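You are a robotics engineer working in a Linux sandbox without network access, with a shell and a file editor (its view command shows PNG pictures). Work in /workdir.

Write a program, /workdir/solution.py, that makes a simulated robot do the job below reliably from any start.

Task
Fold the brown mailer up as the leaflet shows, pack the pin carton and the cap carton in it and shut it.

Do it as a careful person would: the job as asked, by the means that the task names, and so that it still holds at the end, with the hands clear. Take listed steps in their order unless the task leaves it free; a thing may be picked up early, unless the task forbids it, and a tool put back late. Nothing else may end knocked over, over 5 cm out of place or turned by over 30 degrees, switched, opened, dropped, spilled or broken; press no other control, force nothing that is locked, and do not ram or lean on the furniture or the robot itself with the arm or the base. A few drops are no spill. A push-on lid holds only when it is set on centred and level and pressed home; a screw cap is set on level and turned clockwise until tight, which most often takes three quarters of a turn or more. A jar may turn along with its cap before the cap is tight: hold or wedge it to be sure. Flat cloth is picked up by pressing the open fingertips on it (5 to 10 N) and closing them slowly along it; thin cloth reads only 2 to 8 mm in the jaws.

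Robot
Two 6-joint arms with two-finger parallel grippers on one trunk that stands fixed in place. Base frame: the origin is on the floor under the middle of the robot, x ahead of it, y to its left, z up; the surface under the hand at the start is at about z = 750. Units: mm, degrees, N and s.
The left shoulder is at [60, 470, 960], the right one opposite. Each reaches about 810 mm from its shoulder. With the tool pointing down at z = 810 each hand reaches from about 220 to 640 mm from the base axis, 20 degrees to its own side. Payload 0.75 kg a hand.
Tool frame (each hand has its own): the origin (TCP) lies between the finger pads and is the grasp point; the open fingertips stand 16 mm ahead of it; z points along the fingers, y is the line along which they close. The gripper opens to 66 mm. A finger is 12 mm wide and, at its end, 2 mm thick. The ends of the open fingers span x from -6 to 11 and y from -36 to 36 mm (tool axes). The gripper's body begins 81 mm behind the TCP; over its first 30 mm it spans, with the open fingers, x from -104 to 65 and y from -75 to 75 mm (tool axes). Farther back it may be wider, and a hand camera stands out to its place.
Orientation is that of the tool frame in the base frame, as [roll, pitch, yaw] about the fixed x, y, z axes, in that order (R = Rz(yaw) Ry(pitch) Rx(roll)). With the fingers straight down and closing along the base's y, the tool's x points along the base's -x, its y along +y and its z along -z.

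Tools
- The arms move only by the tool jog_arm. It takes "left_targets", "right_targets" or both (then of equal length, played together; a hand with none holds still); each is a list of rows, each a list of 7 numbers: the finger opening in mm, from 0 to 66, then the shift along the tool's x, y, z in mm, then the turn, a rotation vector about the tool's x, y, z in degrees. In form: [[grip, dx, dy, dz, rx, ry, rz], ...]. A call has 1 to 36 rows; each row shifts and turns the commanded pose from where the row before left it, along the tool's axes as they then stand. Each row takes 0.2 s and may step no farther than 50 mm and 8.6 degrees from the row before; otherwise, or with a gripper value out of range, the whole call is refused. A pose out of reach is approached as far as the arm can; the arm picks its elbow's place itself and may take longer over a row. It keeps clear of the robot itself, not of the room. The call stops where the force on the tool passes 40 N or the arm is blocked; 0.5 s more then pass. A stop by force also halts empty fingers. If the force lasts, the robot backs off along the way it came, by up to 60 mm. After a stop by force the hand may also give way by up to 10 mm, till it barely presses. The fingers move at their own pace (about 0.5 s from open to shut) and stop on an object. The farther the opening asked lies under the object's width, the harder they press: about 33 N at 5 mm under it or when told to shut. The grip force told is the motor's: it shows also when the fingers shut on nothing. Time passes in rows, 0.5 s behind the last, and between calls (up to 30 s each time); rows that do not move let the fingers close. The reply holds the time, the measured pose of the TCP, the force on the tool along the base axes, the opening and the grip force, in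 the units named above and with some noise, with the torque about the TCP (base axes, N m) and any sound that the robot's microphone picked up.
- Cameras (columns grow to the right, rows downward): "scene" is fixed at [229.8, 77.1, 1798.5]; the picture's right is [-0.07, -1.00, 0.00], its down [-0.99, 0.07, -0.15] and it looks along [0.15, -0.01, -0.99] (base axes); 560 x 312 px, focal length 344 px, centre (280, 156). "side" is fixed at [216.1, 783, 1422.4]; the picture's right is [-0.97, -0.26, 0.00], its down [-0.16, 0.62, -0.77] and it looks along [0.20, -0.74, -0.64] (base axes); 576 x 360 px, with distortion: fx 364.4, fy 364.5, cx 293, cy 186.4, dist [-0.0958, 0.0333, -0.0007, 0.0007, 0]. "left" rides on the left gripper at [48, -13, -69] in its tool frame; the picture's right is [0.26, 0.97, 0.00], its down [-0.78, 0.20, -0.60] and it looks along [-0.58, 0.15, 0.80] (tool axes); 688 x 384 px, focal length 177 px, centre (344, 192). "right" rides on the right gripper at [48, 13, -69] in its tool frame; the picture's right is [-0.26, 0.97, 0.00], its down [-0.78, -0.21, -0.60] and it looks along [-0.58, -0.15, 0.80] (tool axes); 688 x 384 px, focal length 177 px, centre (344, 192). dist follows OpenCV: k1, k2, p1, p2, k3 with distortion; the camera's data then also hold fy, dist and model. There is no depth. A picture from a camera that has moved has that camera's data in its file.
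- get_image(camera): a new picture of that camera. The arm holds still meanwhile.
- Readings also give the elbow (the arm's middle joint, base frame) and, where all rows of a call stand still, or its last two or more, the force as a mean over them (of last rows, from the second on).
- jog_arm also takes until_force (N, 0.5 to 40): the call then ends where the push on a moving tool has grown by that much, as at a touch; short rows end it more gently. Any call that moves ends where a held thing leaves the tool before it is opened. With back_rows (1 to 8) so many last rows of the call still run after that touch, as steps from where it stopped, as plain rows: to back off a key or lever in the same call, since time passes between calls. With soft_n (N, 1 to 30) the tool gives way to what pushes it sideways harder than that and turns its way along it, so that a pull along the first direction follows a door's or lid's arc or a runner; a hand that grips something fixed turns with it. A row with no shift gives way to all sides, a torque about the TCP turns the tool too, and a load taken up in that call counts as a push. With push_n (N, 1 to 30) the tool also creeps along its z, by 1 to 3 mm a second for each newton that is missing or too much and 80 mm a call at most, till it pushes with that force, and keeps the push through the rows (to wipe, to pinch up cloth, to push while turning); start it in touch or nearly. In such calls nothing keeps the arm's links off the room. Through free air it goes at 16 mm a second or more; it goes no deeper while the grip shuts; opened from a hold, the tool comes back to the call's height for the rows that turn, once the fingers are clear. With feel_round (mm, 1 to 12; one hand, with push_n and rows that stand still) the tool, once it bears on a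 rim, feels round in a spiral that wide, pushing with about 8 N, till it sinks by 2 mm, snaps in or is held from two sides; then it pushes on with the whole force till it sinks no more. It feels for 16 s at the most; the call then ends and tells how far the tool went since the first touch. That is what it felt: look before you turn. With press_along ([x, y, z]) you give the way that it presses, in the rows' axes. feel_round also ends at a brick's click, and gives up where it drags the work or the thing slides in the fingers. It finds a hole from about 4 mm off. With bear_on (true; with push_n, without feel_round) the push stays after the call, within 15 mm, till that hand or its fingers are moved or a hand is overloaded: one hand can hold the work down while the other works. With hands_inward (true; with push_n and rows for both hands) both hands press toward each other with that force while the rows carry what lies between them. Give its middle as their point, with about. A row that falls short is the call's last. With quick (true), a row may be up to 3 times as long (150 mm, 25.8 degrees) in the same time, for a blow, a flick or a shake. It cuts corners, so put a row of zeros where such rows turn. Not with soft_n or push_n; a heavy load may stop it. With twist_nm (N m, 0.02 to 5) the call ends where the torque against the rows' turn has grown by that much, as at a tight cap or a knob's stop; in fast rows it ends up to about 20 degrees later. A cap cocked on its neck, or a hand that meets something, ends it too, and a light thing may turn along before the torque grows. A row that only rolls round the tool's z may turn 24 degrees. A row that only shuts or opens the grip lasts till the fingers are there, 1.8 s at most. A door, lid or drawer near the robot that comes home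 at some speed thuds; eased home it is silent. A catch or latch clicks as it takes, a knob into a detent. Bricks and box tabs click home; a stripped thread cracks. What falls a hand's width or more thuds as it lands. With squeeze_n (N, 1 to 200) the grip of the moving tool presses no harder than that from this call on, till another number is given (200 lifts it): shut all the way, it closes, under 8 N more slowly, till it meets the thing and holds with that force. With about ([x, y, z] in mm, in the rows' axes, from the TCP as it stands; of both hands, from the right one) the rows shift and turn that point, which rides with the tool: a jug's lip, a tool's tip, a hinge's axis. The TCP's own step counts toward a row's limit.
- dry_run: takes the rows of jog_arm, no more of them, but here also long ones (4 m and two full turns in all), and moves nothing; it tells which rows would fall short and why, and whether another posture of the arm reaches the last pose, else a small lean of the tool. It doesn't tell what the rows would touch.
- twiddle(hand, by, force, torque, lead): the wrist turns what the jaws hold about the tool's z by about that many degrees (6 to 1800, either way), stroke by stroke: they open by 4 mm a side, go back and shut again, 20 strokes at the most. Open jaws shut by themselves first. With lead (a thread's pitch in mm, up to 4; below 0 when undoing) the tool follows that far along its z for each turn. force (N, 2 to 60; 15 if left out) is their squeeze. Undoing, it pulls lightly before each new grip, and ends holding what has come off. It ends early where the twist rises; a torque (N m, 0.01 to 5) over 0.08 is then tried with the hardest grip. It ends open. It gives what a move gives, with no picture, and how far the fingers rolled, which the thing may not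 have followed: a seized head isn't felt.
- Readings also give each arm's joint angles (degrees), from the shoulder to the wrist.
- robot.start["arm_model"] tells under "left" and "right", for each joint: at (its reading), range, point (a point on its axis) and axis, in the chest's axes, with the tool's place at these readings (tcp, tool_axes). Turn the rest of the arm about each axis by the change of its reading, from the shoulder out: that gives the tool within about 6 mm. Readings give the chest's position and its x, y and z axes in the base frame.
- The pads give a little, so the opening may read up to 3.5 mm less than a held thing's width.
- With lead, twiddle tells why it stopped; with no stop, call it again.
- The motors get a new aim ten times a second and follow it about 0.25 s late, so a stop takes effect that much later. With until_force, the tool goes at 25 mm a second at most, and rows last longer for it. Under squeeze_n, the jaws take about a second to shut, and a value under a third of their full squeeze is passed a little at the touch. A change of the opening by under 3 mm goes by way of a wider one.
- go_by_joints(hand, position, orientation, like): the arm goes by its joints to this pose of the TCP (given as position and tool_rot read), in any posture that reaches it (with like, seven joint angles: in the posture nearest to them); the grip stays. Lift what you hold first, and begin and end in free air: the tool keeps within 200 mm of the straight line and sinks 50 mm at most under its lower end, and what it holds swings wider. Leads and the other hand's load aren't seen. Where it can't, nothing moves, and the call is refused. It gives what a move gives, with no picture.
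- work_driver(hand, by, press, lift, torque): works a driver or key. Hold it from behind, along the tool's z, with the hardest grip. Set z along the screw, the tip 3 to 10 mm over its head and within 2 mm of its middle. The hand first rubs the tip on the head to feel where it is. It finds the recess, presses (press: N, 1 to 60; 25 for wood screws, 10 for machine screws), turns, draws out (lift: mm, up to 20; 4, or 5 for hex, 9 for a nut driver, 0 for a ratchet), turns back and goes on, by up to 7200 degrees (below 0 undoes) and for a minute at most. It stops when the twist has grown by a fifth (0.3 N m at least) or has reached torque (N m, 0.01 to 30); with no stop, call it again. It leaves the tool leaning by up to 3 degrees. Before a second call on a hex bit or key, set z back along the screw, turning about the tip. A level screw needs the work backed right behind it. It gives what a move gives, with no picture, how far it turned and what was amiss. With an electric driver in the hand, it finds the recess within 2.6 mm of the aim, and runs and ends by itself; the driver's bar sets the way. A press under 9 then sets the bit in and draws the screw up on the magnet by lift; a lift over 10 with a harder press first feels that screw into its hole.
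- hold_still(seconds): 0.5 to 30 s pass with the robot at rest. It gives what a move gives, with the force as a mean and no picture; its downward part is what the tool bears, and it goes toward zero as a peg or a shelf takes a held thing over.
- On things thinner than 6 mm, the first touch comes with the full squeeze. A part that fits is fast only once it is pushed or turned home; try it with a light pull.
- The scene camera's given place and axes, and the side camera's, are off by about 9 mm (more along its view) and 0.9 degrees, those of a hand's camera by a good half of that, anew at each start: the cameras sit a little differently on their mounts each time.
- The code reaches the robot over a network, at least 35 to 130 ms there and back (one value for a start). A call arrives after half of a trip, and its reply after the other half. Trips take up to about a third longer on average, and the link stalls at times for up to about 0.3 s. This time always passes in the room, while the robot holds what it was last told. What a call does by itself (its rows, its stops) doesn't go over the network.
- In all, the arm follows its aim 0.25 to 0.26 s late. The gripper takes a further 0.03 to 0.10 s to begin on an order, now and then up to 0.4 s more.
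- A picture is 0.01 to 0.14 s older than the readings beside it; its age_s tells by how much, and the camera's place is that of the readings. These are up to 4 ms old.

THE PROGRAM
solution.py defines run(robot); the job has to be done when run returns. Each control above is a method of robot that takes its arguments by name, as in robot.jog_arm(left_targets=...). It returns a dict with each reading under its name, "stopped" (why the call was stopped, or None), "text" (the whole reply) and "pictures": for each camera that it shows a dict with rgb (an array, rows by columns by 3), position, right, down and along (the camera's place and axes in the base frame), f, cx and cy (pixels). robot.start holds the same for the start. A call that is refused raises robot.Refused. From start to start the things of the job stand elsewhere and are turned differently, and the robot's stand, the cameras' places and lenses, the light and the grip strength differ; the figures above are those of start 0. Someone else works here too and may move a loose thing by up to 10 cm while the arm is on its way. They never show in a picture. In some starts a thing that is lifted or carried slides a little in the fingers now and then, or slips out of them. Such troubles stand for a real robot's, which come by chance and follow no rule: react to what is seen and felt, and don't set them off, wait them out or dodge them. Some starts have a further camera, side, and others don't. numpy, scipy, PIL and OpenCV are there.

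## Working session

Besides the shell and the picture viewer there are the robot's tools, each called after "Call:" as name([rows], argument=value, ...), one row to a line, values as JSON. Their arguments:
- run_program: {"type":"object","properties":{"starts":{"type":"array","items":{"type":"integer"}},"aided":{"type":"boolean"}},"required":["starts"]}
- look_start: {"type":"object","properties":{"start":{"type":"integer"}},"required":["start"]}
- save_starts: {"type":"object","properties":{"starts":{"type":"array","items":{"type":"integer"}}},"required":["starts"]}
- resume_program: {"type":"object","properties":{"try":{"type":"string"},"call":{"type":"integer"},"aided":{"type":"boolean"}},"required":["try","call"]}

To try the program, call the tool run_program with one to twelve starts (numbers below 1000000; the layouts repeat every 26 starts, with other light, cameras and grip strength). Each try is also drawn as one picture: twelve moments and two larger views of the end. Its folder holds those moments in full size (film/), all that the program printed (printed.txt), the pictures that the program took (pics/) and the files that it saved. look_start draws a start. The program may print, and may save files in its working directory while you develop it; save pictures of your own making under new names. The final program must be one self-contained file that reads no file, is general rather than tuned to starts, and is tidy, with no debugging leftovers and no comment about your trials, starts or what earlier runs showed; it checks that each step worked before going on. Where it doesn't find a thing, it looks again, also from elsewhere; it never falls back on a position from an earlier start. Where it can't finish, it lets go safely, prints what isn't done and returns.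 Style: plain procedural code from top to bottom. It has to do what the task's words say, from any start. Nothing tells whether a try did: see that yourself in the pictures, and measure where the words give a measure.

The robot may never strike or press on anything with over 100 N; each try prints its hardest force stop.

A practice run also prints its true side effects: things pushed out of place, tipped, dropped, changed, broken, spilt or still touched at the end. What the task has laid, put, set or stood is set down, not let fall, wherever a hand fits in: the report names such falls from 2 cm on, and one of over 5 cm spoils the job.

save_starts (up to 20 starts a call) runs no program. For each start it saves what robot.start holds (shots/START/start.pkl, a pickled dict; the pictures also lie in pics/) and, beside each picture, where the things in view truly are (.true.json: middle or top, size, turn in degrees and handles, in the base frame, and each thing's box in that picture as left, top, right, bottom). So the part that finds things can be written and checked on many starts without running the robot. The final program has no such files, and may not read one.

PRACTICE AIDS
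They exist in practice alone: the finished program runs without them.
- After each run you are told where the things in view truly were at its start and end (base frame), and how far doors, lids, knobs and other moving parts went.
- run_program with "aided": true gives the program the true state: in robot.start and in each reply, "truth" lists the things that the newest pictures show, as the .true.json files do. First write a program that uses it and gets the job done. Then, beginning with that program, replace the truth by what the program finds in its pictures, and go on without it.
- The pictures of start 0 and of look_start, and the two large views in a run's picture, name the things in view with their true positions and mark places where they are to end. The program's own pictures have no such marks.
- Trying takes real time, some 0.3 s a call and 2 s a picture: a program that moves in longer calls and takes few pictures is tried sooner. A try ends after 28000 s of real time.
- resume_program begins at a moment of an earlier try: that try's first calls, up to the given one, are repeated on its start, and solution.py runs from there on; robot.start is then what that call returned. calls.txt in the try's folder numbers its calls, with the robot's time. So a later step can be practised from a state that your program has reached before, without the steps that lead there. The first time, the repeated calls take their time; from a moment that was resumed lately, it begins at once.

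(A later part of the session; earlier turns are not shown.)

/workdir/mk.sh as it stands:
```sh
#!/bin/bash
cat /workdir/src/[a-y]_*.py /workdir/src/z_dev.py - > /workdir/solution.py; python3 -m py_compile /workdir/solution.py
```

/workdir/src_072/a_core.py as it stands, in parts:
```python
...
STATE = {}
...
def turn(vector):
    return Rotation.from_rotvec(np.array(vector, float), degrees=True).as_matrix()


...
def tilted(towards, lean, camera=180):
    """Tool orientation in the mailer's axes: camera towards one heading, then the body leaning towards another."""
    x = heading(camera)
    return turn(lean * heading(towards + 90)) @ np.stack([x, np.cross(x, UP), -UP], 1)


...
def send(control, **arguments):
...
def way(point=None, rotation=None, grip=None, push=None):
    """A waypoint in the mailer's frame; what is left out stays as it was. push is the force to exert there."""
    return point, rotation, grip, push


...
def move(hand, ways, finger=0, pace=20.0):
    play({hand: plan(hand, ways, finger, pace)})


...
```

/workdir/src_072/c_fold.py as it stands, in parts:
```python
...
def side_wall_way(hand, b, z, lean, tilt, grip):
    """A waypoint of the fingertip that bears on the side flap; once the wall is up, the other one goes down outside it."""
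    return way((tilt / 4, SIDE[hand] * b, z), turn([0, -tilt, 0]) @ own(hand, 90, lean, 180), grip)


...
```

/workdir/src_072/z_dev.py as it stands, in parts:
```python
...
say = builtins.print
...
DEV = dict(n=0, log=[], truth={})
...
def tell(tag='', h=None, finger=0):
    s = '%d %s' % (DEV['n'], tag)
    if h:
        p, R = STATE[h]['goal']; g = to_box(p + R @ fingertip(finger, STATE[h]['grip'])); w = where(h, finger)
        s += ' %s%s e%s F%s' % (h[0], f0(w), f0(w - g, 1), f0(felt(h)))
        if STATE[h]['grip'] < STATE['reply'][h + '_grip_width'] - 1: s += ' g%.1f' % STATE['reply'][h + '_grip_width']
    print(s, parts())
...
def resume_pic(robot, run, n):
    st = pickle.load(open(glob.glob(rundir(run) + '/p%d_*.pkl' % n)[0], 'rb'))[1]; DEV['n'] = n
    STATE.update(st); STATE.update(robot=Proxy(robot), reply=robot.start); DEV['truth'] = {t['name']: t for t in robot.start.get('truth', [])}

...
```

```bash
cd /workdir; W=190 ./lg 72.29 7 9 'zzzz' | head -120
```

```text
264 LOC s (376.5 -0.4 2.2) sh0.90 {b=88 f=88} [-1 -5 1 y-1] Lbe=89 Lfe=89 Lin=86 Lout=90 Ltop=94 Rfe=85 b=88 f=90
266 LOC s (376.6 -0.6 2.1) sh0.83 {b=89 f=88} [-1 -4 1 y-1] Lbe=89 Lfe=89 Lin=86 Lout=90 Ltop=94 Rfe=85 b=88 f=90
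269 pinch front wall l(-53 24 24) e(-0.2 -1.0 -0.1) F(1 -1 -0) g1.8 [-1 -6 5 y-1 t2] Lbe=89 Lfe=89 Lin=86 Lout=90 Ltop=94 Rbe=84 Rfe=85 b=88 f=88
270 press l(-54 27 23) e(-1.3 1.5 -1.4) F(-1 1 16) g1.9 [-2 -3 4 y-1 t3] Lbe=89 Lfe=89 Lin=86 Lout=90 Ltop=94 Rbe=84 Rfe=85 b=88 f=88
274 LOC s+r (376.2 -1.4 1.6) sh0.81 {b=88 f=90 Lbe=85 Lfe=85 Lin=90 Lout=90 Ltop=90 Rbe=85 Rfe=85} [0 -3 2 y-1] Lbe=89 Lfe=89 Lin=86 Lout=90 Ltop=94 Rbe=84 Rfe=85 b=88 f=90
278 down r(-28 -221 1) e(-2.1 -1.1 0.4) F(0 0 1) [0 -4 2 y-1] Lbe=89 Lfe=89 Lin=86 Lout=90 Ltop=94 Rbe=84 Rfe=85 b=88 f=90
279 edge r(-30 -209 0) e(-4.1 2.3 -0.2) F(-0 -9 -2) [0 -3 1 y-1] Lbe=89 Lfe=89 Lin=86 Lout=90 Ltop=94 Rbe=84 Rfe=85 b=88 f=90
281 peel r(-29 -186 47) e(-3.3 3.7 2.9) F(-1 -5 6) [0 -3 1 y-1] Lbe=89 Lfe=89 Lin=86 Lout=90 Ltop=94 Rbe=84 Rfe=85 Rin=44 Rtop=10 b=88 f=90
283 set r(-26 -213 48) e(-0.0 0.5 2.5) F(1 1 -1) [0 -3 2 y-1] Lbe=89 Lfe=89 Lin=86 Lout=90 Ltop=94 Rfe=85 Rin=20 b=88 f=90
286 down r(-27 -222 1) e(-0.8 -1.5 0.7) F(-0 -0 1) [0 -3 2 y-1] Lbe=89 Lfe=89 Lin=86 Lout=90 Ltop=94 Rbe=84 Rfe=85 Rin=20 b=88 f=90
287 edge r(-39 -195 4) e(-12.7 15.7 2.7) F(-0 -1 -1) [0 -3 2 y-2] Lbe=89 Lfe=89 Lin=86 Lout=90 Ltop=94 Rbe=84 Rfe=85 Rin=20 b=88 f=90
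289 peel r(-34 -180 46) e(-8.3 7.2 0.9) F(0 -2 -1) [0 -3 2 y-2] Lbe=89 Lfe=89 Lin=86 Lout=90 Ltop=94 Rbe=84 Rfe=85 Rin=32 Rout=11 Rtop=7 b=88 f=90
291 set r(-26 -213 48) e(-0.4 0.9 1.9) F(2 1 -1) [0 -3 2 y-2] Lbe=89 Lfe=89 Lin=86 Lout=90 Ltop=94 Rfe=85 Rin=21 b=88 f=90
293 low r(-0 -203 5) e(-0.2 -1.8 2.1) F(-0 0 1) [0 -3 2 y-2] Lbe=89 Lfe=89 Lin=86 Lout=90 Ltop=94 Rfe=85 Rin=21 b=88 f=90
294 over r(4 -54 71) e(2.2 -2.2 4.9) F(1 -2 1) [0 -3 1 y-2] Lbe=89 Lfe=89 Lin=86 Lout=90 Ltop=94 Rbe=89 Rfe=89 Rin=78 Rout=88 Rtop=10 f=90
297 comb r(4 -54 62) e(0.7 0.4 8.0) F(-1 -0 2) [0 -3 1 y-2] Lbe=89 Lfe=89 Lin=86 Lout=90 Ltop=94 Rbe=89 Rfe=89 Rin=94 Rout=89 Rtop=11 f=90
298 comb r(7 -62 47) e(1.3 -1.7 5.4) F(-0 0 1) [0 -3 1 y-2] Lbe=89 Lfe=89 Lin=86 Lout=90 Ltop=94 Rbe=89 Rfe=89 Rin=128 Rout=87 Rtop=6 f=90
299 comb r(8 -65 40) e(0.1 2.0 6.1) F(1 1 1) g23.8 [0 -3 2 y-2] Lbe=89 Lfe=89 Lin=86 Lout=90 Ltop=93 Rbe=90 Rfe=90 Rin=135 Rout=90 Rtop=15 f=90
301 pinch r(12 -81 29) e(1.3 -3.9 4.8) F(-3 -5 5) g8.6 [1 -2 1 y-1] Lbe=89 Lfe=89 Lin=86 Lout=90 Ltop=93 Rbe=90 Rfe=90 Rin=125 Rout=91 Rtop=53 f=90
302 out r(12 -82 29) e(1.0 1.4 5.1) F(2 3 1) g8.6 [1 -2 2 y-1] Lbe=89 Lfe=89 Lin=86 Lout=90 Ltop=93 Rbe=90 Rfe=90 Rin=122 Rout=90 Rtop=57 f=90
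303 in r(11 -83 29) e(0.1 1.8 4.6) F(0 -0 -1) g8.9 [1 -2 2 y-1] Lbe=89 Lfe=89 Lin=86 Lout=90 Ltop=93 Rbe=90 Rfe=90 Rin=118 Rout=90 Rtop=61 f=90
304 out r(11 -81 28) e(-0.4 1.7 4.4) F(-0 2 3) g10.3 [1 -3 2 y-2] Lbe=89 Lfe=89 Lin=86 Lout=90 Ltop=93 Rbe=90 Rfe=90 Rin=122 Rout=90 Rtop=56 f=90
305 in r(11 -83 28) e(-0.1 1.3 3.6) F(-2 -2 -1) g9.9 [1 -3 2 y-2] Lbe=89 Lfe=89 Lin=86 Lout=90 Ltop=93 Rbe=90 Rfe=90 Rin=117 Rout=90 Rtop=63 f=90
306 out r(11 -81 28) e(-0.2 2.1 4.4) F(3 3 3) g11.8 [1 -3 2 y-2] Lbe=89 Lfe=89 Lin=86 Lout=90 Ltop=93 Rbe=90 Rfe=90 Rin=123 Rout=90 Rtop=52 f=90
307 in r(12 -83 27) e(0.6 1.2 3.4) F(0 -1 0) g10.6 [2 -3 2 y-1] Lbe=89 Lfe=89 Lin=86 Lout=90 Ltop=93 Rbe=90 Rfe=90 Rin=116 Rout=90 Rtop=64 f=90
308 locked r(-16 -150 131) e(-1.4 0.2 0.7) F(0 0 -0) [1 -3 2 y-2] Lbe=89 Lfe=89 Lin=86 Lout=90 Ltop=93 Rfe=86 Rin=78 Rout=52 Rtop=35 b=88 f=90
311 LOC s+r (377.3 -3.4 1.3) sh0.78 {b=88 f=90 Lbe=85 Lfe=85 Lin=90 Lout=90 Ltop=90 Rbe=85 Rfe=85 Rin=40 Rout=55 Rtop=35} [0 -1 2 y-1] Lbe=89 Lfe=89 Lin=86 Lout=90 Ltop=93 Rbe=85 Rfe=86 Rin=
!! roll the right side wall over: its tab did not click home
311  [0 -1 2 y-1] Lbe=89 Lfe=89 Lin=86 Lout=90 Ltop=93 Rbe=85 Rfe=86 Rin=78 b=88 f=90
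318 LOC s (377.0 -0.7 1.3) sh0.88 {b=88 f=90} [0 -2 1 y0] Rtop=35
320 LOC s (377.3 -0.9 1.4) sh0.81 {b=88 f=89} [0 -2 1 y0] Lbe=89 Lfe=89 Lin=86 Lout=90 Ltop=93 Rfe=86 b=88 f=90
323 pinch front wall l(-54 27 25) e(-0.6 1.2 0.4) F(-2 0 1) g1.9 [0 -3 4 y-1 t3] Lbe=89 Lfe=89 Lin=86 Lout=90 Ltop=93 Rbe=85 Rfe=85 Rin=77 b=88 f=89
324 press l(-54 27 24) e(-1.4 1.7 0.1) F(-1 2 20) g2.0 [-1 -2 4 y0 t3] Lbe=89 Lfe=89 Lin=86 Lout=90 Ltop=93 Rbe=85 Rfe=85 Rin=77 b=88 f=89
328 LOC s+r (376.8 -3.7 1.4) sh0.76 {b=88 f=90 Lbe=85 Lfe=85 Lin=90 Lout=90 Ltop=90 Rbe=85 Rfe=85 Rin=40 Rout=55 Rtop=35} [-1 1 1 y-1] Lbe=89 Lfe=89 Lin=86 Lout=90 Ltop=93 Rbe=85 Rfe=86 Rin=
332 down r(-27 -223 0) e(-0.5 -3.2 0.1) F(-2 -4 9) [-1 1 2 y-1] Lbe=89 Lfe=89 Lin=86 Lout=90 Ltop=93 Rbe=85 Rfe=86 Rin=77 Rout=51 Rtop=35 b=88 f=89
333 edge r(-36 -196 2) e(-10.3 14.8 1.4) F(0 0 -1) [-1 1 1 y-1] Lbe=89 Lfe=89 Lin=86 Lout=90 Ltop=93 Rbe=85 Rfe=86 Rin=77 Rout=51 Rtop=35 b=88 f=90
335 peel r(-32 -178 44) e(-6.5 9.1 -0.6) F(3 1 -0) [-1 1 2 y-1] Lbe=89 Lfe=89 Lin=86 Lout=90 Ltop=93 Rbe=85 Rfe=86 Rin=77 Rout=51 Rtop=35 b=88 f=90
337 set r(-26 -214 45) e(0.3 -0.3 -1.3) F(2 2 -2) [-1 0 2 y-1] Lbe=89 Lfe=89 Lin=86 Lout=90 Ltop=93 Rfe=86 Rin=77 Rout=51 Rtop=35 b=88 f=90
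340 down r(-27 -222 0) e(-0.6 -1.6 0.1) F(-4 -2 5) [0 0 2 y-1] Lbe=89 Lfe=89 Lin=86 Lout=90 Ltop=93 Rbe=85 Rfe=86 Rin=77 Rout=51 Rtop=35 b=88 f=90
341 edge r(-36 -195 3) e(-10.3 15.8 2.3) F(-0 -0 -0) [0 0 2 y-1] Lbe=89 Lfe=89 Lin=86 Lout=90 Ltop=93 Rbe=85 Rfe=86 Rin=77 Rout=51 Rtop=35 b=88 f=90
343 peel r(-33 -179 42) e(-7.0 8.1 -2.1) F(0 -0 -0) [0 0 2 y-2] Lbe=89 Lfe=89 Lin=86 Lout=90 Ltop=93 Rbe=85 Rfe=86 Rin=77 Rout=51 Rtop=35 b=88 f=90
345 set r(-27 -215 47) e(-0.7 -1.2 0.9) F(-0 1 -1) [0 0 2 y-2] Lbe=89 Lfe=89 Lin=86 Lout=90 Ltop=93 Rfe=86 Rin=77 Rout=51 Rtop=35 b=88 f=90
347 low r(-1 -204 1) e(-1.0 -2.7 -1.0) F(-3 -1 0) [0 0 2 y-2] Lbe=89 Lfe=89 Lin=86 Lout=90 Ltop=93 Rfe=86 Rin=77 Rout=51 Rtop=35 b=88 f=90
348 over r(-0 -55 63) e(-1.7 -3.4 -3.3) F(-1 -1 -3) [0 0 2 y-2] Lbe=89 Lfe=89 Lin=86 Lout=90 Ltop=93 Rbe=88 Rfe=88 Rin=78 Rout=76 Rtop=35 f=90
351 comb r(3 -55 54) e(-0.3 -1.4 0.1) F(-1 -0 -1) [0 0 2 y-2] Lbe=89 Lfe=89 Lin=86 Lout=90 Ltop=93 Rbe=89 Rfe=89 Rin=86 Rout=82 Rtop=37 f=90
352 comb r(6 -60 44) e(0.6 -0.1 2.2) F(0 2 -1) [0 0 2 y-2] Lbe=89 Lfe=89 Lin=86 Lout=90 Ltop=93 Rbe=89 Rfe=89 Rin=104 Rout=86 Rtop=39 f=90
353 comb r(6 -65 36) e(-1.3 2.4 2.3) F(0 1 -0) [0 0 2 y-2] Lbe=89 Lfe=89 Lin=86 Lout=90 Ltop=93 Rbe=89 Rfe=89 Rin=113 Rout=89 Rtop=46 f=90
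355 pinch r(12 -80 25) e(0.7 -2.4 0.9) F(-0 -2 3) g8.3 [0 1 1 y-2] Lbe=89 Lfe=89 Lin=86 Lout=90 Ltop=93 Rbe=90 Rfe=90 Rin=122 Rout=90 Rtop=58 f=90
356 out r(11 -80 25) e(0.1 3.5 1.1) F(2 5 -1) g8.6 [0 1 2 y-2] Lbe=89 Lfe=89 Lin=86 Lout=90 Ltop=93 Rbe=90 Rfe=90 Rin=121 Rout=90 Rtop=58 f=90
357 in r(9 -81 25) e(-1.8 3.2 1.5) F(1 1 -4) g9.0 [-1 0 2 y-2] Lbe=89 Lfe=89 Lin=86 Lout=90 Ltop=93 Rbe=90 Rfe=90 Rin=117 Rout=90 Rtop=62 f=90
358 out r(10 -80 25) e(-1.2 3.4 0.8) F(2 5 -1) g11.3 [-1 0 2 y-2] Lbe=89 Lfe=89 Lin=86 Lout=90 Ltop=93 Rbe=90 Rfe=90 Rin=122 Rout=90 Rtop=54 f=90
359 in r(10 -81 25) e(-1.2 3.1 0.9) F(-2 -2 -2) g9.8 [0 0 2 y-2] Lfe=89 Lin=86 Lout=90 Ltop=93 Rbe=90 Rfe=90 Rin=117 Rout=90 Rtop=63 b=88 f=90
360 out r(10 -79 25) e(-1.0 3.8 1.1) F(5 6 -1) g12.5 [0 0 2 y-2] Lbe=89 Lfe=89 Lin=86 Lout=90 Ltop=93 Rbe=90 Rfe=90 Rin=124 Rout=90 Rtop=52 f=90
361 in r(11 -81 26) e(0.1 3.2 2.4) F(-2 -3 0) g10.7 [1 0 3 y-1] Lfe=89 Lin=86 Lout=90 Ltop=93 Rbe=90 Rfe=90 Rin=116 Rout=90 Rtop=64 b=88 f=90
362 locked r(-15 -150 128) e(-0.3 0.3 -1.5) F(-0 -0 -0) [0 0 2 y-2] Lbe=89 Lfe=89 Lin=86 Lout=90 Ltop=93 Rfe=86 Rin=78 Rout=52 Rtop=36 b=88 f=90
365 LOC s+r (377.3 -3.4 -0.1) sh0.78 {b=89 f=91 Lbe=85 Lfe=85 Lin=90 Lout=90 Ltop=90 Rbe=85 Rfe=85 Rin=40 Rout=55 Rtop=35} [0 -1 2 y-1] Lbe=89 Lfe=89 Lin=86 Lout=90 Ltop=93 Rbe=85 Rfe=86 Rin
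!! roll the right side wall over: its tab did not click home
365  [0 -1 2 y-1] Lbe=89 Lfe=89 Lin=86 Lout=90 Ltop=93 Rbe=85 Rfe=86 Rin=78 b=88 f=90
372 LOC s (377.8 -1.6 0.4) sh0.95 {b=89 f=89} [0 -2 1 y0] Rtop=36
374 LOC s (378.1 -2.0 0.5) sh0.84 {b=89 f=89} [0 -2 1 y0] Lbe=89 Lfe=89 Lin=86 Lout=90 Ltop=93 Rfe=86 b=88 f=90
377 pinch front wall l(-53 26 25) e(-0.3 0.2 0.6) F(-0 1 1) g1.7 [0 -4 4 y0 t3] Lbe=89 Lfe=89 Lin=86 Lout=90 Ltop=93 Rbe=85 Rfe=86 Rin=77 b=88 f=89
378 press l(-55 26 25) e(-1.5 0.0 0.7) F(-1 -0 16) g1.8 [-1 -5 5 y-1 t4] Lbe=89 Lfe=89 Lin=86 Lout=90 Ltop=93 Rbe=85 Rfe=86 Rin=77 b=88 f=89
382 LOC s+r (377.1 -6.4 -0.3) sh0.75 {b=89 f=91 Lbe=85 Lfe=85 Lin=90 Lout=90 Ltop=90 Rbe=85 Rfe=85 Rin=40 Rout=55 Rtop=35} [0 -1 2 y-1] Lbe=89 Lfe=89 Lin=86 Lout=90 Ltop=93 Rbe=85 Rfe=86 Rin
386 down r(-26 -221 1) e(0.3 -1.1 0.3) F(-0 -2 6) [0 0 2 y-2] Lbe=89 Lfe=89 Lin=86 Lout=90 Ltop=93 Rbe=85 Rfe=86 Rin=77 Rout=51 Rtop=36 b=88 f=89
387 edge r(-37 -197 2) e(-10.8 14.4 1.6) F(-1 -1 0) [0 0 2 y-2] Lbe=89 Lfe=89 Lin=86 Lout=90 Ltop=93 Rbe=85 Rfe=86 Rin=77 Rout=51 Rtop=36 b=88 f=89
389 peel r(-33 -179 44) e(-6.9 8.4 -0.1) F(0 0 -1) [0 0 2 y-2] Lbe=89 Lfe=89 Lin=86 Lout=90 Ltop=93 Rbe=85 Rfe=86 Rin=77 Rout=51 Rtop=36 b=88 f=89
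391 set r(-26 -211 46) e(0.1 2.4 0.3) F(2 1 -2) [0 0 2 y-2] Lbe=89 Lfe=89 Lin=86 Lout=90 Ltop=93 Rfe=86 Rin=77 Rout=51 Rtop=36 b=88 f=89
394 down r(-26 -221 1) e(0.1 -1.2 0.4) F(-0 1 2) [0 0 2 y-2] Lbe=89 Lfe=89 Lin=86 Lout=90 Ltop=93 Rbe=85 Rfe=86 Rin=77 Rout=51 Rtop=36 b=88 f=89
395 edge r(-39 -195 3) e(-12.7 15.7 1.9) F(1 0 1) [0 0 2 y-2] Lbe=89 Lfe=89 Lin=86 Lout=90 Ltop=93 Rbe=85 Rfe=86 Rin=77 Rout=51 Rtop=36 b=88 f=89
397 peel r(-35 -179 44) e(-8.6 8.5 -0.8) F(-1 -1 -0) [0 0 2 y-2] Lbe=89 Lfe=89 Lin=86 Lout=90 Ltop=93 Rbe=85 Rfe=86 Rin=77 Rout=51 Rtop=36 b=88 f=89
399 set r(-26 -211 45) e(0.2 2.6 -0.8) F(3 1 -1) [0 0 2 y-2] Lbe=89 Lfe=89 Lin=86 Lout=90 Ltop=93 Rfe=86 Rin=77 Rout=51 Rtop=36 b=88 f=89
401 low r(-0 -203 2) e(-0.4 -1.9 -0.8) F(-0 -2 0) [0 0 2 y-2] Lbe=89 Lfe=89 Lin=86 Lout=90 Ltop=93 Rfe=86 Rin=77 Rout=51 Rtop=36 b=88 f=89
402 over r(-0 -54 64) e(-1.6 -2.3 -2.1) F(-2 -2 -2) [0 0 2 y-2] Lbe=89 Lfe=89 Lin=86 Lout=90 Ltop=93 Rbe=88 Rfe=88 Rin=78 Rout=78 Rtop=36 f=89
405 comb r(3 -54 54) e(-0.4 0.0 0.0) F(-1 -0 -0) [0 0 2 y-2] Lbe=89 Lfe=89 Lin=86 Lout=90 Ltop=93 Rbe=89 Rfe=89 Rin=85 Rout=84 Rtop=38 f=89
406 comb r(5 -58 45) e(-0.9 1.7 3.2) F(-1 1 1) [0 0 2 y-2] Lbe=89 Lfe=89 Lin=86 Lout=90 Ltop=93 Rbe=89 Rfe=89 Rin=101 Rout=86 Rtop=38 f=89
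407 comb r(6 -65 36) e(-2.1 2.2 2.5) F(-1 1 1) [0 0 2 y-2] Lbe=89 Lfe=89 Lin=87 Lout=90 Ltop=93 Rbe=89 Rfe=89 Rin=113 Rout=89 Rtop=47 f=89
409 pinch r(10 -79 25) e(-0.6 -1.4 0.9) F(-0 -1 -0) g7.9 [0 1 1 y-2] Lbe=89 Lfe=89 Lin=87 Lout=90 Ltop=93 Rbe=90 Rfe=90 Rin=122 Rout=90 Rtop=58 f=89
410 out r(10 -79 25) e(-0.9 4.3 1.2) F(1 3 3) g8.4 [0 1 2 y-2] Lbe=89 Lfe=89 Lin=87 Lout=90 Ltop=93 Rbe=90 Rfe=90 Rin=121 Rout=90 Rtop=58 f=89
411 in r(9 -80 26) e(-2.0 4.6 1.7) F(1 2 -3) g8.5 [0 0 2 y-2] Lbe=89 Lfe=89 Lin=87 Lout=90 Ltop=93 Rbe=90 Rfe=90 Rin=118 Rout=90 Rtop=62 f=89
412 out r(8 -79 25) e(-2.7 4.4 1.1) F(-0 6 0) g11.3 [0 0 2 y-2] Lbe=89 Lfe=89 Lin=87 Lout=90 Ltop=93 Rbe=90 Rfe=90 Rin=122 Rout=90 Rtop=54 f=89
413 in r(10 -80 25) e(-1.2 4.5 1.5) F(-0 -0 -2) g10.1 [1 0 2 y-2] Lbe=89 Lfe=89 Lin=87 Lout=90 Ltop=93 Rbe=90 Rfe=90 Rin=116 Rout=90 Rtop=64 f=90
414 out r(9 -78 25) e(-2.1 5.2 1.5) F(2 6 4) g12.5 [0 0 2 y-2] Lbe=89 Lfe=89 Lin=87 Lout=90 Ltop=93 Rbe=90 Rfe=90 Rin=124 Rout=90 Rtop=51 f=90
415 in r(11 -80 26) e(0.1 4.6 1.5) F(-2 -3 1) g10.4 [1 1 3 y-1] Lbe=89 Lfe=89 Lin=87 Lout=90 Ltop=93 Rbe=90 Rfe=90 Rin=116 Rout=90 Rtop=64 f=90
416 locked r(-15 -149 128) e(0.0 1.3 -1.7) F(0 1 -2) [0 0 2 y-2] Lbe=89 Lfe=89 Lin=87 Lout=90 Ltop=93 Rfe=86 Rin=78 Rout=52 Rtop=36 b=88 f=90
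419 LOC s+r (377.4 -4.8 -1.3) sh0.79 {b=89 f=91 Lbe=85 Lfe=85 Lin=90 Lout=90 Ltop=90 Rbe=85 Rfe=85 Rin=40 Rout=55 Rtop=35} [0 -1 2 y-1] Lbe=89 Lfe=89 Lin=87 Lout=90 Ltop=93 Rbe=85 Rfe=86 Rin
!! roll the right side wall over: its tab did not click home
419  [0 -1 2 y-1] Lbe=89 Lfe=89 Lin=87 Lout=90 Ltop=93 Rbe=85 Rfe=86 Rin=78 b=88 f=90
426 LOC s (376.4 -3.0 -0.9) sh0.90 {b=89 f=90} [1 -2 1 y-1] Rtop=36
428 LOC s (376.6 -3.1 -1.0) sh0.85 {b=89 f=90} [0 -2 1 y-1] Lbe=89 Lfe=89 Lin=87 Lout=90 Ltop=93 Rfe=86 b=88 f=90
431 pinch front wall l(-54 25 24) e(-0.8 -0.2 -0.5) F(-0 1 0) g2.0 [-2 -3 4 y-1 t2] Lbe=89 Lfe=89 Lin=87 Lout=90 Ltop=93 Rbe=85 Rfe=85 Rin=77 b=88 f=88
432 press l(-55 27 22) e(-1.7 1.8 -1.9) F(-1 1 18) g2.1 [-2 -1 4 y-1 t3] Lbe=89 Lfe=89 Lin=87 Lout=90 Ltop=93 Rbe=85 Rfe=85 Rin=77 b=88 f=88
436 LOC s+r (375.7 -4.9 -1.8) sh0.75 {b=89 f=90 Lbe=85 Lfe=85 Lin=90 Lout=90 Ltop=90 Rbe=85 Rfe=85 Rin=40 Rout=55 Rtop=35} [-1 0 1 y-1] Lbe=89 Lfe=89 Lin=87 Lout=90 Ltop=93 Rbe=85 Rfe=86 Rin
440 down r(-28 -221 1) e(-2.3 -0.9 0.3) F(-4 -4 8) [-1 1 1 y-1] Lbe=89 Lfe=89 Lin=87 Lout=90 Ltop=93 Rbe=85 Rfe=86 Rin=77 Rout=51 Rtop=36 b=88 f=89
441 edge r(-35 -196 3) e(-9.3 14.8 2.1) F(1 0 0) [-1 1 1 y-1] Lbe=89 Lfe=89 Lin=87 Lout=90 Ltop=93 Rbe=85 Rfe=86 Rin=77 Rout=51 Rtop=36 b=88 f=89
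443 peel r(-33 -180 44) e(-7.1 7.6 -0.6) F(0 1 -0) [-1 1 1 y-1] Lbe=89 Lfe=89 Lin=87 Lout=90 Ltop=93 Rbe=85 Rfe=86 Rin=77 Rout=51 Rtop=36 b=88 f=89
445 set r(-25 -211 46) e(0.9 2.2 0.5) F(2 1 -1) [-1 1 1 y-1] Lbe=89 Lfe=89 Lin=87 Lout=90 Ltop=92 Rfe=86 Rin=77 Rout=51 Rtop=36 b=88 f=89
448 down r(-27 -223 1) e(-1.2 -2.6 0.3) F(-3 -3 6) [-1 1 2 y-1] Lbe=89 Lfe=89 Lin=87 Lout=90 Ltop=92 Rbe=85 Rfe=86 Rin=77 Rout=51 Rtop=36 b=88 f=89
449 edge r(-38 -198 2) e(-11.8 13.0 1.6) F(-2 0 -1) [-1 1 1 y-1] Lbe=89 Lfe=89 Lin=87 Lout=90 Ltop=92 Rbe=85 Rfe=86 Rin=77 Rout=51 Rtop=36 b=88 f=89
451 peel r(-33 -181 45) e(-7.0 6.7 0.3) F(-1 -0 -0) [-1 1 1 y-1] Lbe=89 Lfe=89 Lin=87 Lout=90 Ltop=92 Rbe=85 Rfe=86 Rin=77 Rout=51 Rtop=36 b=88 f=89
453 set r(-25 -212 46) e(0.9 1.3 -0.1) F(2 1 -0) [-1 1 1 y-1] Lbe=89 Lfe=89 Lin=87 Lout=90 Ltop=92 Rfe=86 Rin=77 Rout=51 Rtop=36 b=88 f=89
455 low r(-1 -205 2) e(-1.2 -3.6 -0.7) F(-1 -1 -0) [-1 1 1 y-1] Lbe=89 Lfe=89 Lin=87 Lout=90 Ltop=92 Rfe=86 Rin=77 Rout=51 Rtop=36 b=88 f=89
456 over r(2 -55 64) e(0.0 -2.8 -1.8) F(-1 -1 -1) [-1 1 2 y-2] Lbe=89 Lfe=89 Lin=87 Lout=90 Ltop=92 Rbe=88 Rfe=88 Rin=78 Rout=76 Rtop=36 f=89
459 comb r(4 -56 54) e(0.2 -1.9 0.5) F(0 -2 0) [-1 1 2 y-2] Lbe=89 Lfe=89 Lin=87 Lout=90 Ltop=92 Rbe=88 Rfe=89 Rin=85 Rout=80 Rtop=38 f=89
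460 comb r(6 -60 44) e(0.6 0.1 1.6) F(0 1 0) [-1 1 2 y-2] Lbe=89 Lfe=89 Lin=87 Lout=90 Ltop=92 Rbe=89 Rfe=89 Rin=106 Rout=87 Rtop=39 f=89
461 comb r(6 -66 35) e(-1.5 0.8 1.2) F(-2 -1 -1) [-1 1 2 y-2] Lbe=89 Lfe=89 Lin=87 Lout=90 Ltop=92 Rbe=89 Rfe=89 Rin=116 Rout=89 Rtop=48 f=89
463 pinch r(11 -79 25) e(0.0 -1.8 0.9) F(-1 -1 0) g7.9 [0 1 1 y-1] Lbe=89 Lfe=89 Lin=87 Lout=90 Ltop=92 Rbe=90 Rfe=90 Rin=122 Rout=90 Rtop=58 f=90
464 out r(11 -79 25) e(-0.4 3.8 0.9) F(2 5 -0) g8.6 [-1 1 2 y-2] Lbe=89 Lfe=89 Lin=87 Lout=90 Ltop=92 Rbe=90 Rfe=90 Rin=121 Rout=90 Rtop=58 f=90
465 in r(10 -80 25) e(-1.3 4.3 1.5) F(-1 1 -2) g9.0 [-1 1 2 y-2] Lfe=89 Lin=87 Lout=90 Ltop=92 Rbe=90 Rfe=90 Rin=118 Rout=90 Rtop=62 b=88 f=90
466 out r(9 -79 25) e(-1.7 4.2 1.3) F(2 6 -1) g11.4 [-1 0 2 y-2] Lbe=89 Lfe=89 Lin=87 Lout=90 Ltop=92 Rbe=90 Rfe=90 Rin=122 Rout=90 Rtop=54 f=90
467 in r(10 -80 25) e(-0.6 4.1 1.1) F(-1 0 -1) g9.7 [-1 1 2 y-2] Lfe=89 Lin=87 Lout=90 Ltop=92 Rbe=90 Rfe=90 Rin=116 Rout=90 Rtop=64 b=88 f=90
468 out r(9 -78 25) e(-1.8 4.5 0.7) F(2 7 2) g12.7 [-2 0 2 y-2] Lbe=89 Lfe=89 Lin=87 Lout=90 Ltop=92 Rbe=90 Rfe=90 Rin=124 Rout=90 Rtop=51 f=90
469 in r(11 -80 26) e(0.4 4.2 1.8) F(-1 -1 2) g10.9 [0 1 3 y-1] Lfe=89 Lin=87 Lout=90 Ltop=92 Rbe=90 Rfe=90 Rin=116 Rout=90 Rtop=64 b=88 f=90
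470 locked r(-14 -150 128) e(1.2 0.1 -1.6) F(-0 0 -1) [-1 0 2 y-2] Lbe=89 Lfe=89 Lin=87 Lout=90 Ltop=92 Rfe=86 Rin=78 Rout=52 Rtop=36 b=88 f=90
473 LOC s+r (375.1 -3.8 -2.8) sh0.74 {b=89 f=91 Lbe=85 Lfe=85 Lin=90 Lout=90 Ltop=90 Rbe=85 Rfe=85 Rin=40 Rout=55 Rtop=35} [0 -1 2 y-1] Lbe=89 Lfe=89 Lin=87 Lout=90 Ltop=92 Rbe=85 Rfe=86 Rin
!! roll the right side wall over: its tab did not click home
473  [0 -1 2 y-1] Lbe=89 Lfe=89 Lin=87 Lout=90 Ltop=92 Rbe=85 Rfe=86 Rin=78 b=88 f=90
480 LOC s (375.8 -2.9 -1.9) sh0.89 {b=88 f=89} [0 -1 1 y-1] Rtop=36
482 LOC s (375.8 -2.9 -2.0) sh0.81 {b=88 f=88} [0 -1 1 y-1] Lbe=89 Lfe=89 Lin=87 Lout=90 Ltop=92 Rfe=86 b=88 f=90
485 pinch front wall l(-53 25 25) e(-0.3 -0.4 0.6) F(-0 -0 -1) g1.9 [-1 -2 4 y-1 t3] Lbe=89 Lfe=89 Lin=87 Lout=90 Ltop=92 Rbe=85 Rfe=85 Rin=77 b=88 f=89
486 press l(-55 27 24) e(-1.6 1.3 -0.1) F(1 -4 13) g2.0 [-1 -1 5 y-1 t4] Lbe=89 Lfe=89 Lin=87 Lout=90 Ltop=92 Rbe=85 Rfe=85 Rin=77 b=88 f=89
```

```bash
cd /workdir; cat tools/peels.py; cat > tools/locks.py <<'E'
import sys,glob,re
for run in sys.argv[1:]:
  for d in sorted(glob.glob('/workdir/runs/%03d_start*'%int(run)),key=lambda s:int(s.split('start')[-1])):
    out=[];cur=None
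    for l in open(d+'/log.txt'):
        m=re.match(r'(\d+) (over|comb|pinch|out|in|shear\w*|locked|seated) ([lr])\((\S+) (\S+) (\S+)\) e\((\S+) (\S+) (\S+)\)',l)
        if 'click' in l and '#' in l and cur is not None: cur.append('CLICK')
        if not m: continue
        S=m.group(3).upper()
        def a(k):
            x=re.search(' '+S+k+r'=(-?\d+)',l); return x.group(1) if x else '.'
        if m.group(2)=='over': cur=[S]; out.append(cur)
        if cur is None or cur[0]!=S: continue
        g=re.search(r' g(\d+)',l)
        if m.group(2)=='comb' and sum(c.startswith('c') for c in cur)>0: cur.pop() if cur[-1].startswith('c') else 0
        cur.append('%s%s/%s'%(m.group(2)[:2] if m.group(2)!='comb' else 'c',a('top'),a('in'))+('z%+.0f'%float(m.group(9)) if m.group(2) in('over','pinch') or m.group(2).startswith('shear') else '')+('g'+g.group(1) if g and (m.group(2)=='pinch' or m.group(2).startswith('shear')) else ''))
        if m.group(2)=='locked': cur=None
    for c in out[:4]: print(d.split('start')[-1],*c)
E
python3 tools/locks.py 71 72
```

```text
import sys,glob,re
for run in sys.argv[1:]:
  for d in sorted(glob.glob('/workdir/runs/%03d_*'%int(run)),key=lambda s:int(s.split('start')[1])):
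    L=open(d+'/log.txt').read().split('\n'); on=False; out=''
    for l in L:
        if l.startswith('== mark s6 '): on=True; out=d.split('start')[1]+' L:'
        if l.startswith('== mark s7 '): print(out); out=d.split('start')[1]+' R:'
        if l.startswith('== mark s8 '): break
        if not on: continue
        m=re.match(r'\d+ (edge|peel|set|low|over|high|curl) ([lr])\(.*?\) e\((.*?)\)',l)
        if m:
            S=m.group(2).upper(); a=[int((re.search(r'\b%s%s=(-?\d+)'%(S,k),l) or [0,0])[1]) for k in ('out','top','in')]
            e=[float(x) for x in m.group(3).split()]
            if m.group(1)=='edge': out+=' |e%d'%abs(e[1])
            elif m.group(1)!='low': out+=' %s%d/%d/%d'%(m.group(1)[0],*a)
        if l.startswith('!!'): out+=' !!\n      '
        if 'click' in l: out+=' click'
    print(out)
0 L ov72/11z+3 c98/58 pi69/111z+3g8 ou64/116 in78/103 ou58/120 CLICK in82/98 lo75/104
0 R ov50/35z+4 c98/57 pi69/111z+3g8 ou64/115 in78/102 ou61/118 CLICK in83/98 lo76/103
2 L ov73/12z+1 c99/59 pi69/111z+2g8 ou69/111 CLICK in81/100 lo79/100
2 R ov47/39z+4 c99/57 pi77/91z+3g16 ou70/111 CLICK in80/100 lo78/102
4 L ov69/9z+4 c98/57 pi92/71z+3g20 ou71/104 in79/101 ou66/112 CLICK in85/95 lo84/96
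4 R ov53/32z+2 c99/57 pi94/68z+3g20 ou73/100 in73/107 ou64/114 CLICK in85/95 lo83/96
6 L ov68/9z+5 c98/58 pi70/110z+3g8 ou68/112 CLICK in80/100 lo78/101
6 R ov54/35z+2 c98/59 pi69/111z+3g8 ou67/113 CLICK in80/100 lo77/102
8 L ov68/10z+4 c98/58 pi90/73z+3g20 ou71/109 CLICK in81/99 lo81/98
8 R ov65/18z+2 c98/60 pi88/76z+3g19 ou70/109 CLICK in82/99 lo82/98
9 L ov67/12z+4 c98/57 pi90/73z+2g19 ou71/104 in78/102 ou69/109 CLICK in82/98 lo82/97
9 R ov68/12z+4 c98/55 pi82/83z+3g18 ou71/109 CLICK in84/97 lo80/99
11 L ov71/13z+3 c98/59 pi69/111z+2g8 ou67/113 CLICK in80/101 lo78/102
11 R ov66/17z+5 c98/59 pi70/110z+3g8 ou68/112 CLICK in80/100 lo79/100
15 L ov73/13z+2 c98/58 pi69/111z+2g8 ou64/116 in78/102 ou59/119 CLICK in82/98 lo75/104
15 R ov64/28z+1 c98/60 pi69/111z+3g8 ou69/111 CLICK in82/98 lo78/101
16 L ov69/9z+4 c98/57 pi70/110z+5g8 ou66/114 in79/102 ou62/116 CLICK in83/98 lo78/101
16 R ov75/10z+1 c98/61 pi69/111z+3g8 ou66/114 in79/101 ou64/114 CLICK in83/98 lo77/102
19 L ov73/9z+4 c98/59 pi70/110z+3g8 ou68/112 CLICK in80/100 lo79/100
19 R ov66/14z+3 c98/59 pi69/111z+2g8 ou67/113 CLICK in80/101 lo76/103
21 L ov68/16z+3 c98/59 pi84/81z+2g18 ou68/112 CLICK in81/100 lo78/101
21 R ov52/36z+4 c98/60 pi85/79z+2g19 ou70/110 CLICK in82/98 lo81/98
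23 L ov67/9z+3 c98/54 pi76/94z+4g15 ou66/114 in79/102 ou63/115 CLICK in82/99 lo74/105
23 R ov68/10z+2 c98/56 pi70/111z+3g8 ou66/113 in79/101 ou63/115 CLICK in82/99 lo76/103
24 L ov6/6z+3
24 L ov57/21z+5 c98/59 pi81/85z+3g17 ou67/113 CLICK in80/100 lo79/100
24 R ov70/11z+4 c98/59 pi70/110z+2g8 ou68/112 CLICK in80/100 lo79/100
25 L ov67/12z+3 c98/56 pi80/86z+4g17 ou67/113 CLICK in80/100 lo78/102
25 R ov68/11z+5 c98/56 pi82/83z+4g18 ou67/113 in79/101 ou64/114 CLICK in81/99 lo77/102
27 L ov73/12z+2 c98/61 pi69/111z+2g8 ou67/113 CLICK in80/101 lo77/102
27 R ov72/9z+3 c98/58 pi82/83z+3g18 ou68/112 CLICK in80/100 lo76/104
29 L ov71/11z+2 c99/57 pi76/92z+1g16 ou62/117 in76/104 ou57/120 CLICK in81/99 lo75/104
29 R ov10/78z+5 c15/135 pi53/125z+5g8 ou57/122 in61/118 ou56/122 in63/117 ou52/123 in64/116 lo35/78
29 R ov35/78z-3 c46/113 pi58/122z+1g8 ou58/121 in62/117 ou54/122 in63/117 ou52/124 in64/116 lo36/78
29 R ov36/78z-2 c47/113 pi58/122z+1g7 ou58/121 in62/118 ou54/122 in64/116 ou51/124 in64/116 lo36/78
31 L ov74/9z+4 c98/61 pi80/86z+3g18 ou70/110 CLICK in81/100 lo81/99
31 R ov72/10z+3 c98/59 pi69/111z+2g8 ou68/112 CLICK in80/100 lo80/99
33 L ov9/6z+1
33 L ov61/18z+4 c98/57 pi86/78z+3g19 ou71/110 CLICK in80/100 lo80/99
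33 R ov67/10z+4 c98/57 pi92/71z+2g20 ou71/110 CLICK in80/100 lo80/99
36 L ov72/11z+4 c99/54 pi91/70z+4g21 ou72/109 CLICK in81/99 lo81/98
36 R ov49/37z+4 c99/55 pi89/74z+2g20 ou71/104 CLICK in80/101 lo80/100
38 L ov71/13z+3 c98/60 pi84/80z+2g19 ou71/110 in79/101 ou68/110 CLICK in83/97 lo82/97
38 R ov62/34z+0 c99/60 pi86/77z+3g20 ou71/109 CLICK in85/96 lo84/95
39 L ov67/13z+4 c98/58 pi84/81z+3g18 ou69/111 CLICK in81/100 lo77/102
39 R ov72/10z+4 c99/57 pi84/80z+2g19 ou71/110 CLICK in83/98 lo80/99
40 L ov68/16z+4 c99/57 pi91/72z+2g20 ou71/109 CLICK in84/96 lo81/98
40 R ov68/10z+4 c98/57 pi86/78z+2g19 ou71/109 CLICK in83/97 lo80/99
43 L ov70/14z+2 c98/59 pi90/73z+2g20 ou71/105 in79/101 ou64/114 CLICK in85/96 lo82/98
43 R ov73/9z+2 c98/58 pi88/76z+2g19 ou71/109 CLICK in83/98 lo81/98
46 L ov69/9z+5 c98/58 pi75/94z+4g15 ou68/112 CLICK in80/100 lo79/101
46 R ov49/36z+3 c99/59 pi91/72z+2g20 ou71/104 CLICK in80/101 lo80/100
```

```bash
cd /workdir; sed -n 292,300p runs/072_start29/calls.txt | cut -c1-120; ls runs/072_start29/p29*.pkl; python3 tools/peels.py 72 | grep ' R' | cut -c1-170
```

```text
292 751.5 s jog_arm
293 754.1 s jog_arm
294 762.4 s jog_arm
295 762.5 s get_image
296 762.6 s get_image
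297 765.0 s jog_arm
298 767.4 s jog_arm
299 769.7 s jog_arm
300 772.2 s jog_arm
runs/072_start29/p295_scene.pkl
runs/072_start29/p296_right.pkl
runs/072_start29/p29_scene.pkl
24 R: |e2 p19/10/9 s5/0/0 |e14 p22/8/8 s7/0/0 o90/70/11 click
25 R: |e9 p17/12/11 s3/0/0 |e14 p19/10/9 s5/0/0 o90/68/11 click
27 R: |e3 p19/10/9 s4/0/0 |e13 p20/9/8 s6/0/0 o90/72/9 click
29 R: |e2 p0/10/44 s0/0/20 |e15 p11/7/32 s0/0/21 o88/10/78 !!
31 R: |e2 p18/10/10 s4/0/0 |e12 p21/8/7 s6/0/0 o90/72/10 click
33 R: |e14 p21/9/8 s6/0/0 |e14 p22/8/7 s7/0/0 o90/67/10 click
36 R: |e2 p0/12/38 s0/0/17 |e14 p11/8/29 s0/0/18 o89/49/37 click
38 R: |e1 p0/12/34 s0/0/15 |e14 p12/8/27 s0/0/16 o88/62/34 click
39 R: |e0 p20/10/9 s5/0/0 |e14 p23/8/7 s8/0/0 o90/72/10 click
40 R: |e3 p18/12/11 s3/0/0 |e7 p20/9/8 s6/0/0 o90/68/10 click
43 R: |e3 p18/11/10 s3/0/0 |e7 p20/9/8 s5/0/0 o90/73/9 click
46 R: |e1 p0/12/37 s0/0/16 |e16 p11/8/29 s0/0/18 o90/49/36 click
```

```bash
cd /workdir; grep -n -B7 -A3 '^!!' runs/072_start31/log.txt | cut -c1-200; echo; grep -n -B6 -A3 '^!!' runs/072_start43/log.txt | cut -c1-200
```

```text
52-124 LOC s (413.2 6.4 -0.2) sh0.98 {b=88} [-2 1 1 y0] Lbe=-16 Lfe=1 Ltop=1 lid=1
53-127 LOC s+r (414.3 6.5 -0.3) sh0.95 {b=87 Lbe=-10 Lw=2 lid=3 Rbe=-10} [-3 1 1 y0] Lbe=-16 Ltop=1 Rbe=-16 lid=1
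54-129 LOC s (413.2 6.4 -0.2) sh0.99 {b=86 lid=3} [-2 1 1 y0] Lbe=-16 Ltop=1 Rbe=-16 lid=1
55-131 pinch lid l(55 59 108) e(-0.2 0.8 -2.0) F(-1 1 -0) g1.9 [0 1 2 y0] Lbe=-16 Lfe=1 Ltop=1 Rbe=-16 b=88 lid=2
56-134 tipped l(118 60 90) e(0.7 2.2 2.1) F(1 -0 0) g1.9 [9 1 20 y0 t21] Lbe=-9 Lfe=1 Ltop=1 b=76
57-135 under r(-93 24 15) e(-1.0 0.5 2.5) F(0 2 0) [9 1 20 y0 t20] Lbe=-9 Lfe=1 Ltop=1 b=75
58-136 lowered l(68 60 108) e(2.9 2.1 -0.6) F(3 -1 -0) g1.9 [7 1 12 y0 t10] Lbe=-12 Lfe=1 Ltop=1 b=95
59:!! raise the front wall: stopped in row 6 (left hand): the force on the tool passed its limit at 40 N (the readings are from after the stop); the commanded pose is now the measured one
60-142  [8 4 3 y2] Lbe=-12 Ltop=1 Rbe=-12 b=85 f=14
61-151 LOC s (425.9 10.9 2.5) sh0.99 {b=83 f=5} [-2 0 1 y-1] 
62-153 LOC s (425.9 10.9 2.5) sh0.99 {b=83 f=5} [-2 0 1 y-1] Lbe=-12 b=84 f=6

10-42 seek (557 264 90) 0.71 [-5 3 1 y0] 
11-== mark s1 call 42
12-43 LOC s (388.9 15.7 -34.0) sh1.00 {} [-5 3 1 y0] 
13-44 seek (338 -228 12) 0.64 [-5 3 1 y0] 
14-46 sight (1 1 2) 0.81 [-5 3 1 y0] 
15-48 sight (-3 -61 -2) 0.69 [-5 3 1 y0] 
16:!! move the cap carton aside: the cap carton has moved
17-48  [-5 3 1 y0] 
18-54 LOC s (388.9 15.7 -34.0) sh1.00 {} [-5 3 1 y0] 
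19-55 seek (335 -291 12) 0.66 [-5 3 1 y0] 
--
48-112 peel r(152 -79 42) e(-23.5 28.1 4.9) F(-3 -1 1) [0 8 2 y0] Rlidw=22
49-114 set r(174 -133 41) e(-0.7 -1.8 -0.5) F(2 0 -1) [0 8 2 y0] Rlidw=22
50-118 under r(172 -90 8) e(2.0 -4.2 1.0) F(0 -0 -0) [0 8 2 y0] Rlidw=35
51-120 clamp r(170 -83 12) e(0.2 0.6 3.4) F(1 2 -0) g2.1 [0 8 2 y0] Rlidw=44
52-125 hold l(-4 135 4) e(-3.9 3.8 0.9) F(-5 6 31) [1 8 2 y0] Ltop=1 Rlidw=44
53-127 140 r(-15 -93 95) e(8.7 -6.5 3.1) F(3 -7 3) g2.2 [0 8 9 y0 t5] Lbe=-6 Lfe=5 Lout=5 Ltop=2 Rbe=-1 Rlidw=-8 Rout=-1
54:!! raise the back wall: stopped in row 13 (left hand): the force on the tool passed its limit at 40 N (the readings are from after the stop); the commanded pose is now the measured one
55-129  [-1 7 1 y0] Lbe=-1 Lfe=1 Ltop=1 Rbe=-1 Rlidw=-2 b=77
56-138 LOC s (340.7 8.8 -1.1) sh0.98 {b=76} [-3 5 1 y0] Ltop=1
57-142 hold l(-3 135 3) e(-3.2 3.7 0.8) F(-6 7 32) [-3 5 1 y0] Lbe=-1 Lfe=1 Ltop=1 Rbe=-1 b=76
--
243-489 63 (-0 1 1) w37.5 r(-25 -24 84) e(-0.1 0.6 3.2) F(-1 -0 2) [-3 6 1 y0] Llidw=91 Ltop=92 Rbe=90 Rfe=89 Rin=87 Rlidw=92 Rout=90 Rtop=92 b=91 f=88 lid=62 tuck=115
244-490 70 (0 1 -0) w37.4 r(-27 -24 73) e(0.0 1.4 2.7) F(-1 -1 1) [-2 6 1 y0] Llidw=91 Ltop=92 Rbe=90 Rfe=89 Rin=87 Rlidw=92 Rout=90 Rtop=92 b=91 f=88 lid=70 tuck=114
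245-493 82 r(-11 -16 73) e(5.9 -1.8 4.8) F(1 -1 1) [-5 9 1 y-1] Llidw=91 Ltop=92 Rbe=90 Rfe=89 Rin=87 Rlidw=92 Rout=90 Rtop=92 b=91 f=86 lid=78 tuck=98
246-494 90 r(-17 -17 59) e(0.3 -3.3 -2.8) F(-2 -4 1) [-7 8 1 y-1] Llidw=91 Ltop=92 Rbe=90 Rfe=89 Rin=87 Rlidw=92 Rout=90 Rtop=92 b=91 f=86 lid=91 tuck=88
247-497 end [-7 8 1 y-1] Llidw=91 Ltop=92 Rbe=90 Rfe=89 Rin=87 Rlidw=92 Rout=90 Rtop=92 b=91 f=86 lid=91 tuck=88
248-500 LOC s+r (388.6 -0.4 -1.1) sh0.89 {b=89 f=87 Lbe=85 Lfe=85 Lin=90 Lout=90 Ltop=90 Lw=85 lid=86 Rbe=85 Rfe=85 Rin=90 Rout=90 Rtop=90 Rw=90 tuck=88} [-2 5 1 y0] Llidw=91 Ltop=92 Rbe=90 Rfe=89 Rin
249:!! shut the lid: it does not stay shut
250-500  [-2 5 1 y0] Llidw=91 Ltop=92 Rbe=90 Rfe=89 Rin=87 Rlidw=92 Rout=90 Rtop=92 b=91 f=86 lid=91 tuck=88
251-506 LOC s+r (388.8 -0.4 -1.1) sh0.92 {b=89 f=87 Lbe=85 Lfe=85 Lin=90 Lout=90 Ltop=90 Lw=85 lid=86 Rbe=85 Rfe=85 Rin=90 Rout=90 Rtop=90 Rw=90 tuck=87} [-2 5 1 y0] Llidw=91 Ltop=92 Rbe=90 Rfe=89 Rin
252-== mark s13 call 506
```

```bash
cd /workdir; ./mk.sh <<'E'
def squeeze(hand, force):
    send('jog_arm', squeeze_n=force, **{hand + '_targets': [[float(STATE[hand]['grip']), 0, 0, 0, 0, 0, 0]]})
def trial(robot):
    resume_pic(robot,'72.29',296); DEV['hide']=('left','ear','back','front')
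    hand='right'; side=-1
    tell('start',hand)
    def at(lean, width, grip=0, height=24):
        return way((11, side * (89.5 - width / 2), height), turn([-side * lean, 0, 0]) @ turn([0, -36, 0]) @ tilted(0, 0), grip)
    STATE['locking'] = hand
    for each in ((54, 54, 27, 14, 38), (60, 42, 20, 22, 30), (67, 34, 11, 31, 21)):
        move(hand, [side_wall_way(hand, *each)], -side, pace=5); tell('comb', hand, -side)
    move(hand, [at(6, 28, 28, 26), at(0, 24, 24)], pace=5)
    move(hand, [way(grip=0), way(), way(), way()], pace=30); tell('pinch', hand)
    for F in (6,10,14):
        move(hand, [at(0, 10, 16), at(0, 10, 16, 36)], pace=5); tell('open', hand)
        squeeze(hand, F)
        move(hand, [way(grip=0)]+[way()]*6); tell('light %d'%F, hand)
        for z in (32,28,24,20):
            move(hand, [at(0, 10, 0, z)], pace=3); tell('shear', hand)
        squeeze(hand, 200)
        if hand in STATE['locked']: break
    move(hand, [at(0, 10, 30), at(5, 10, 30, 55), at(18, 6, 30, 78), way((-15, side * 150, 130))], pace=15); tell('locked', hand)
    say(open('log.txt').read())
E
```

```text
(no output)
```

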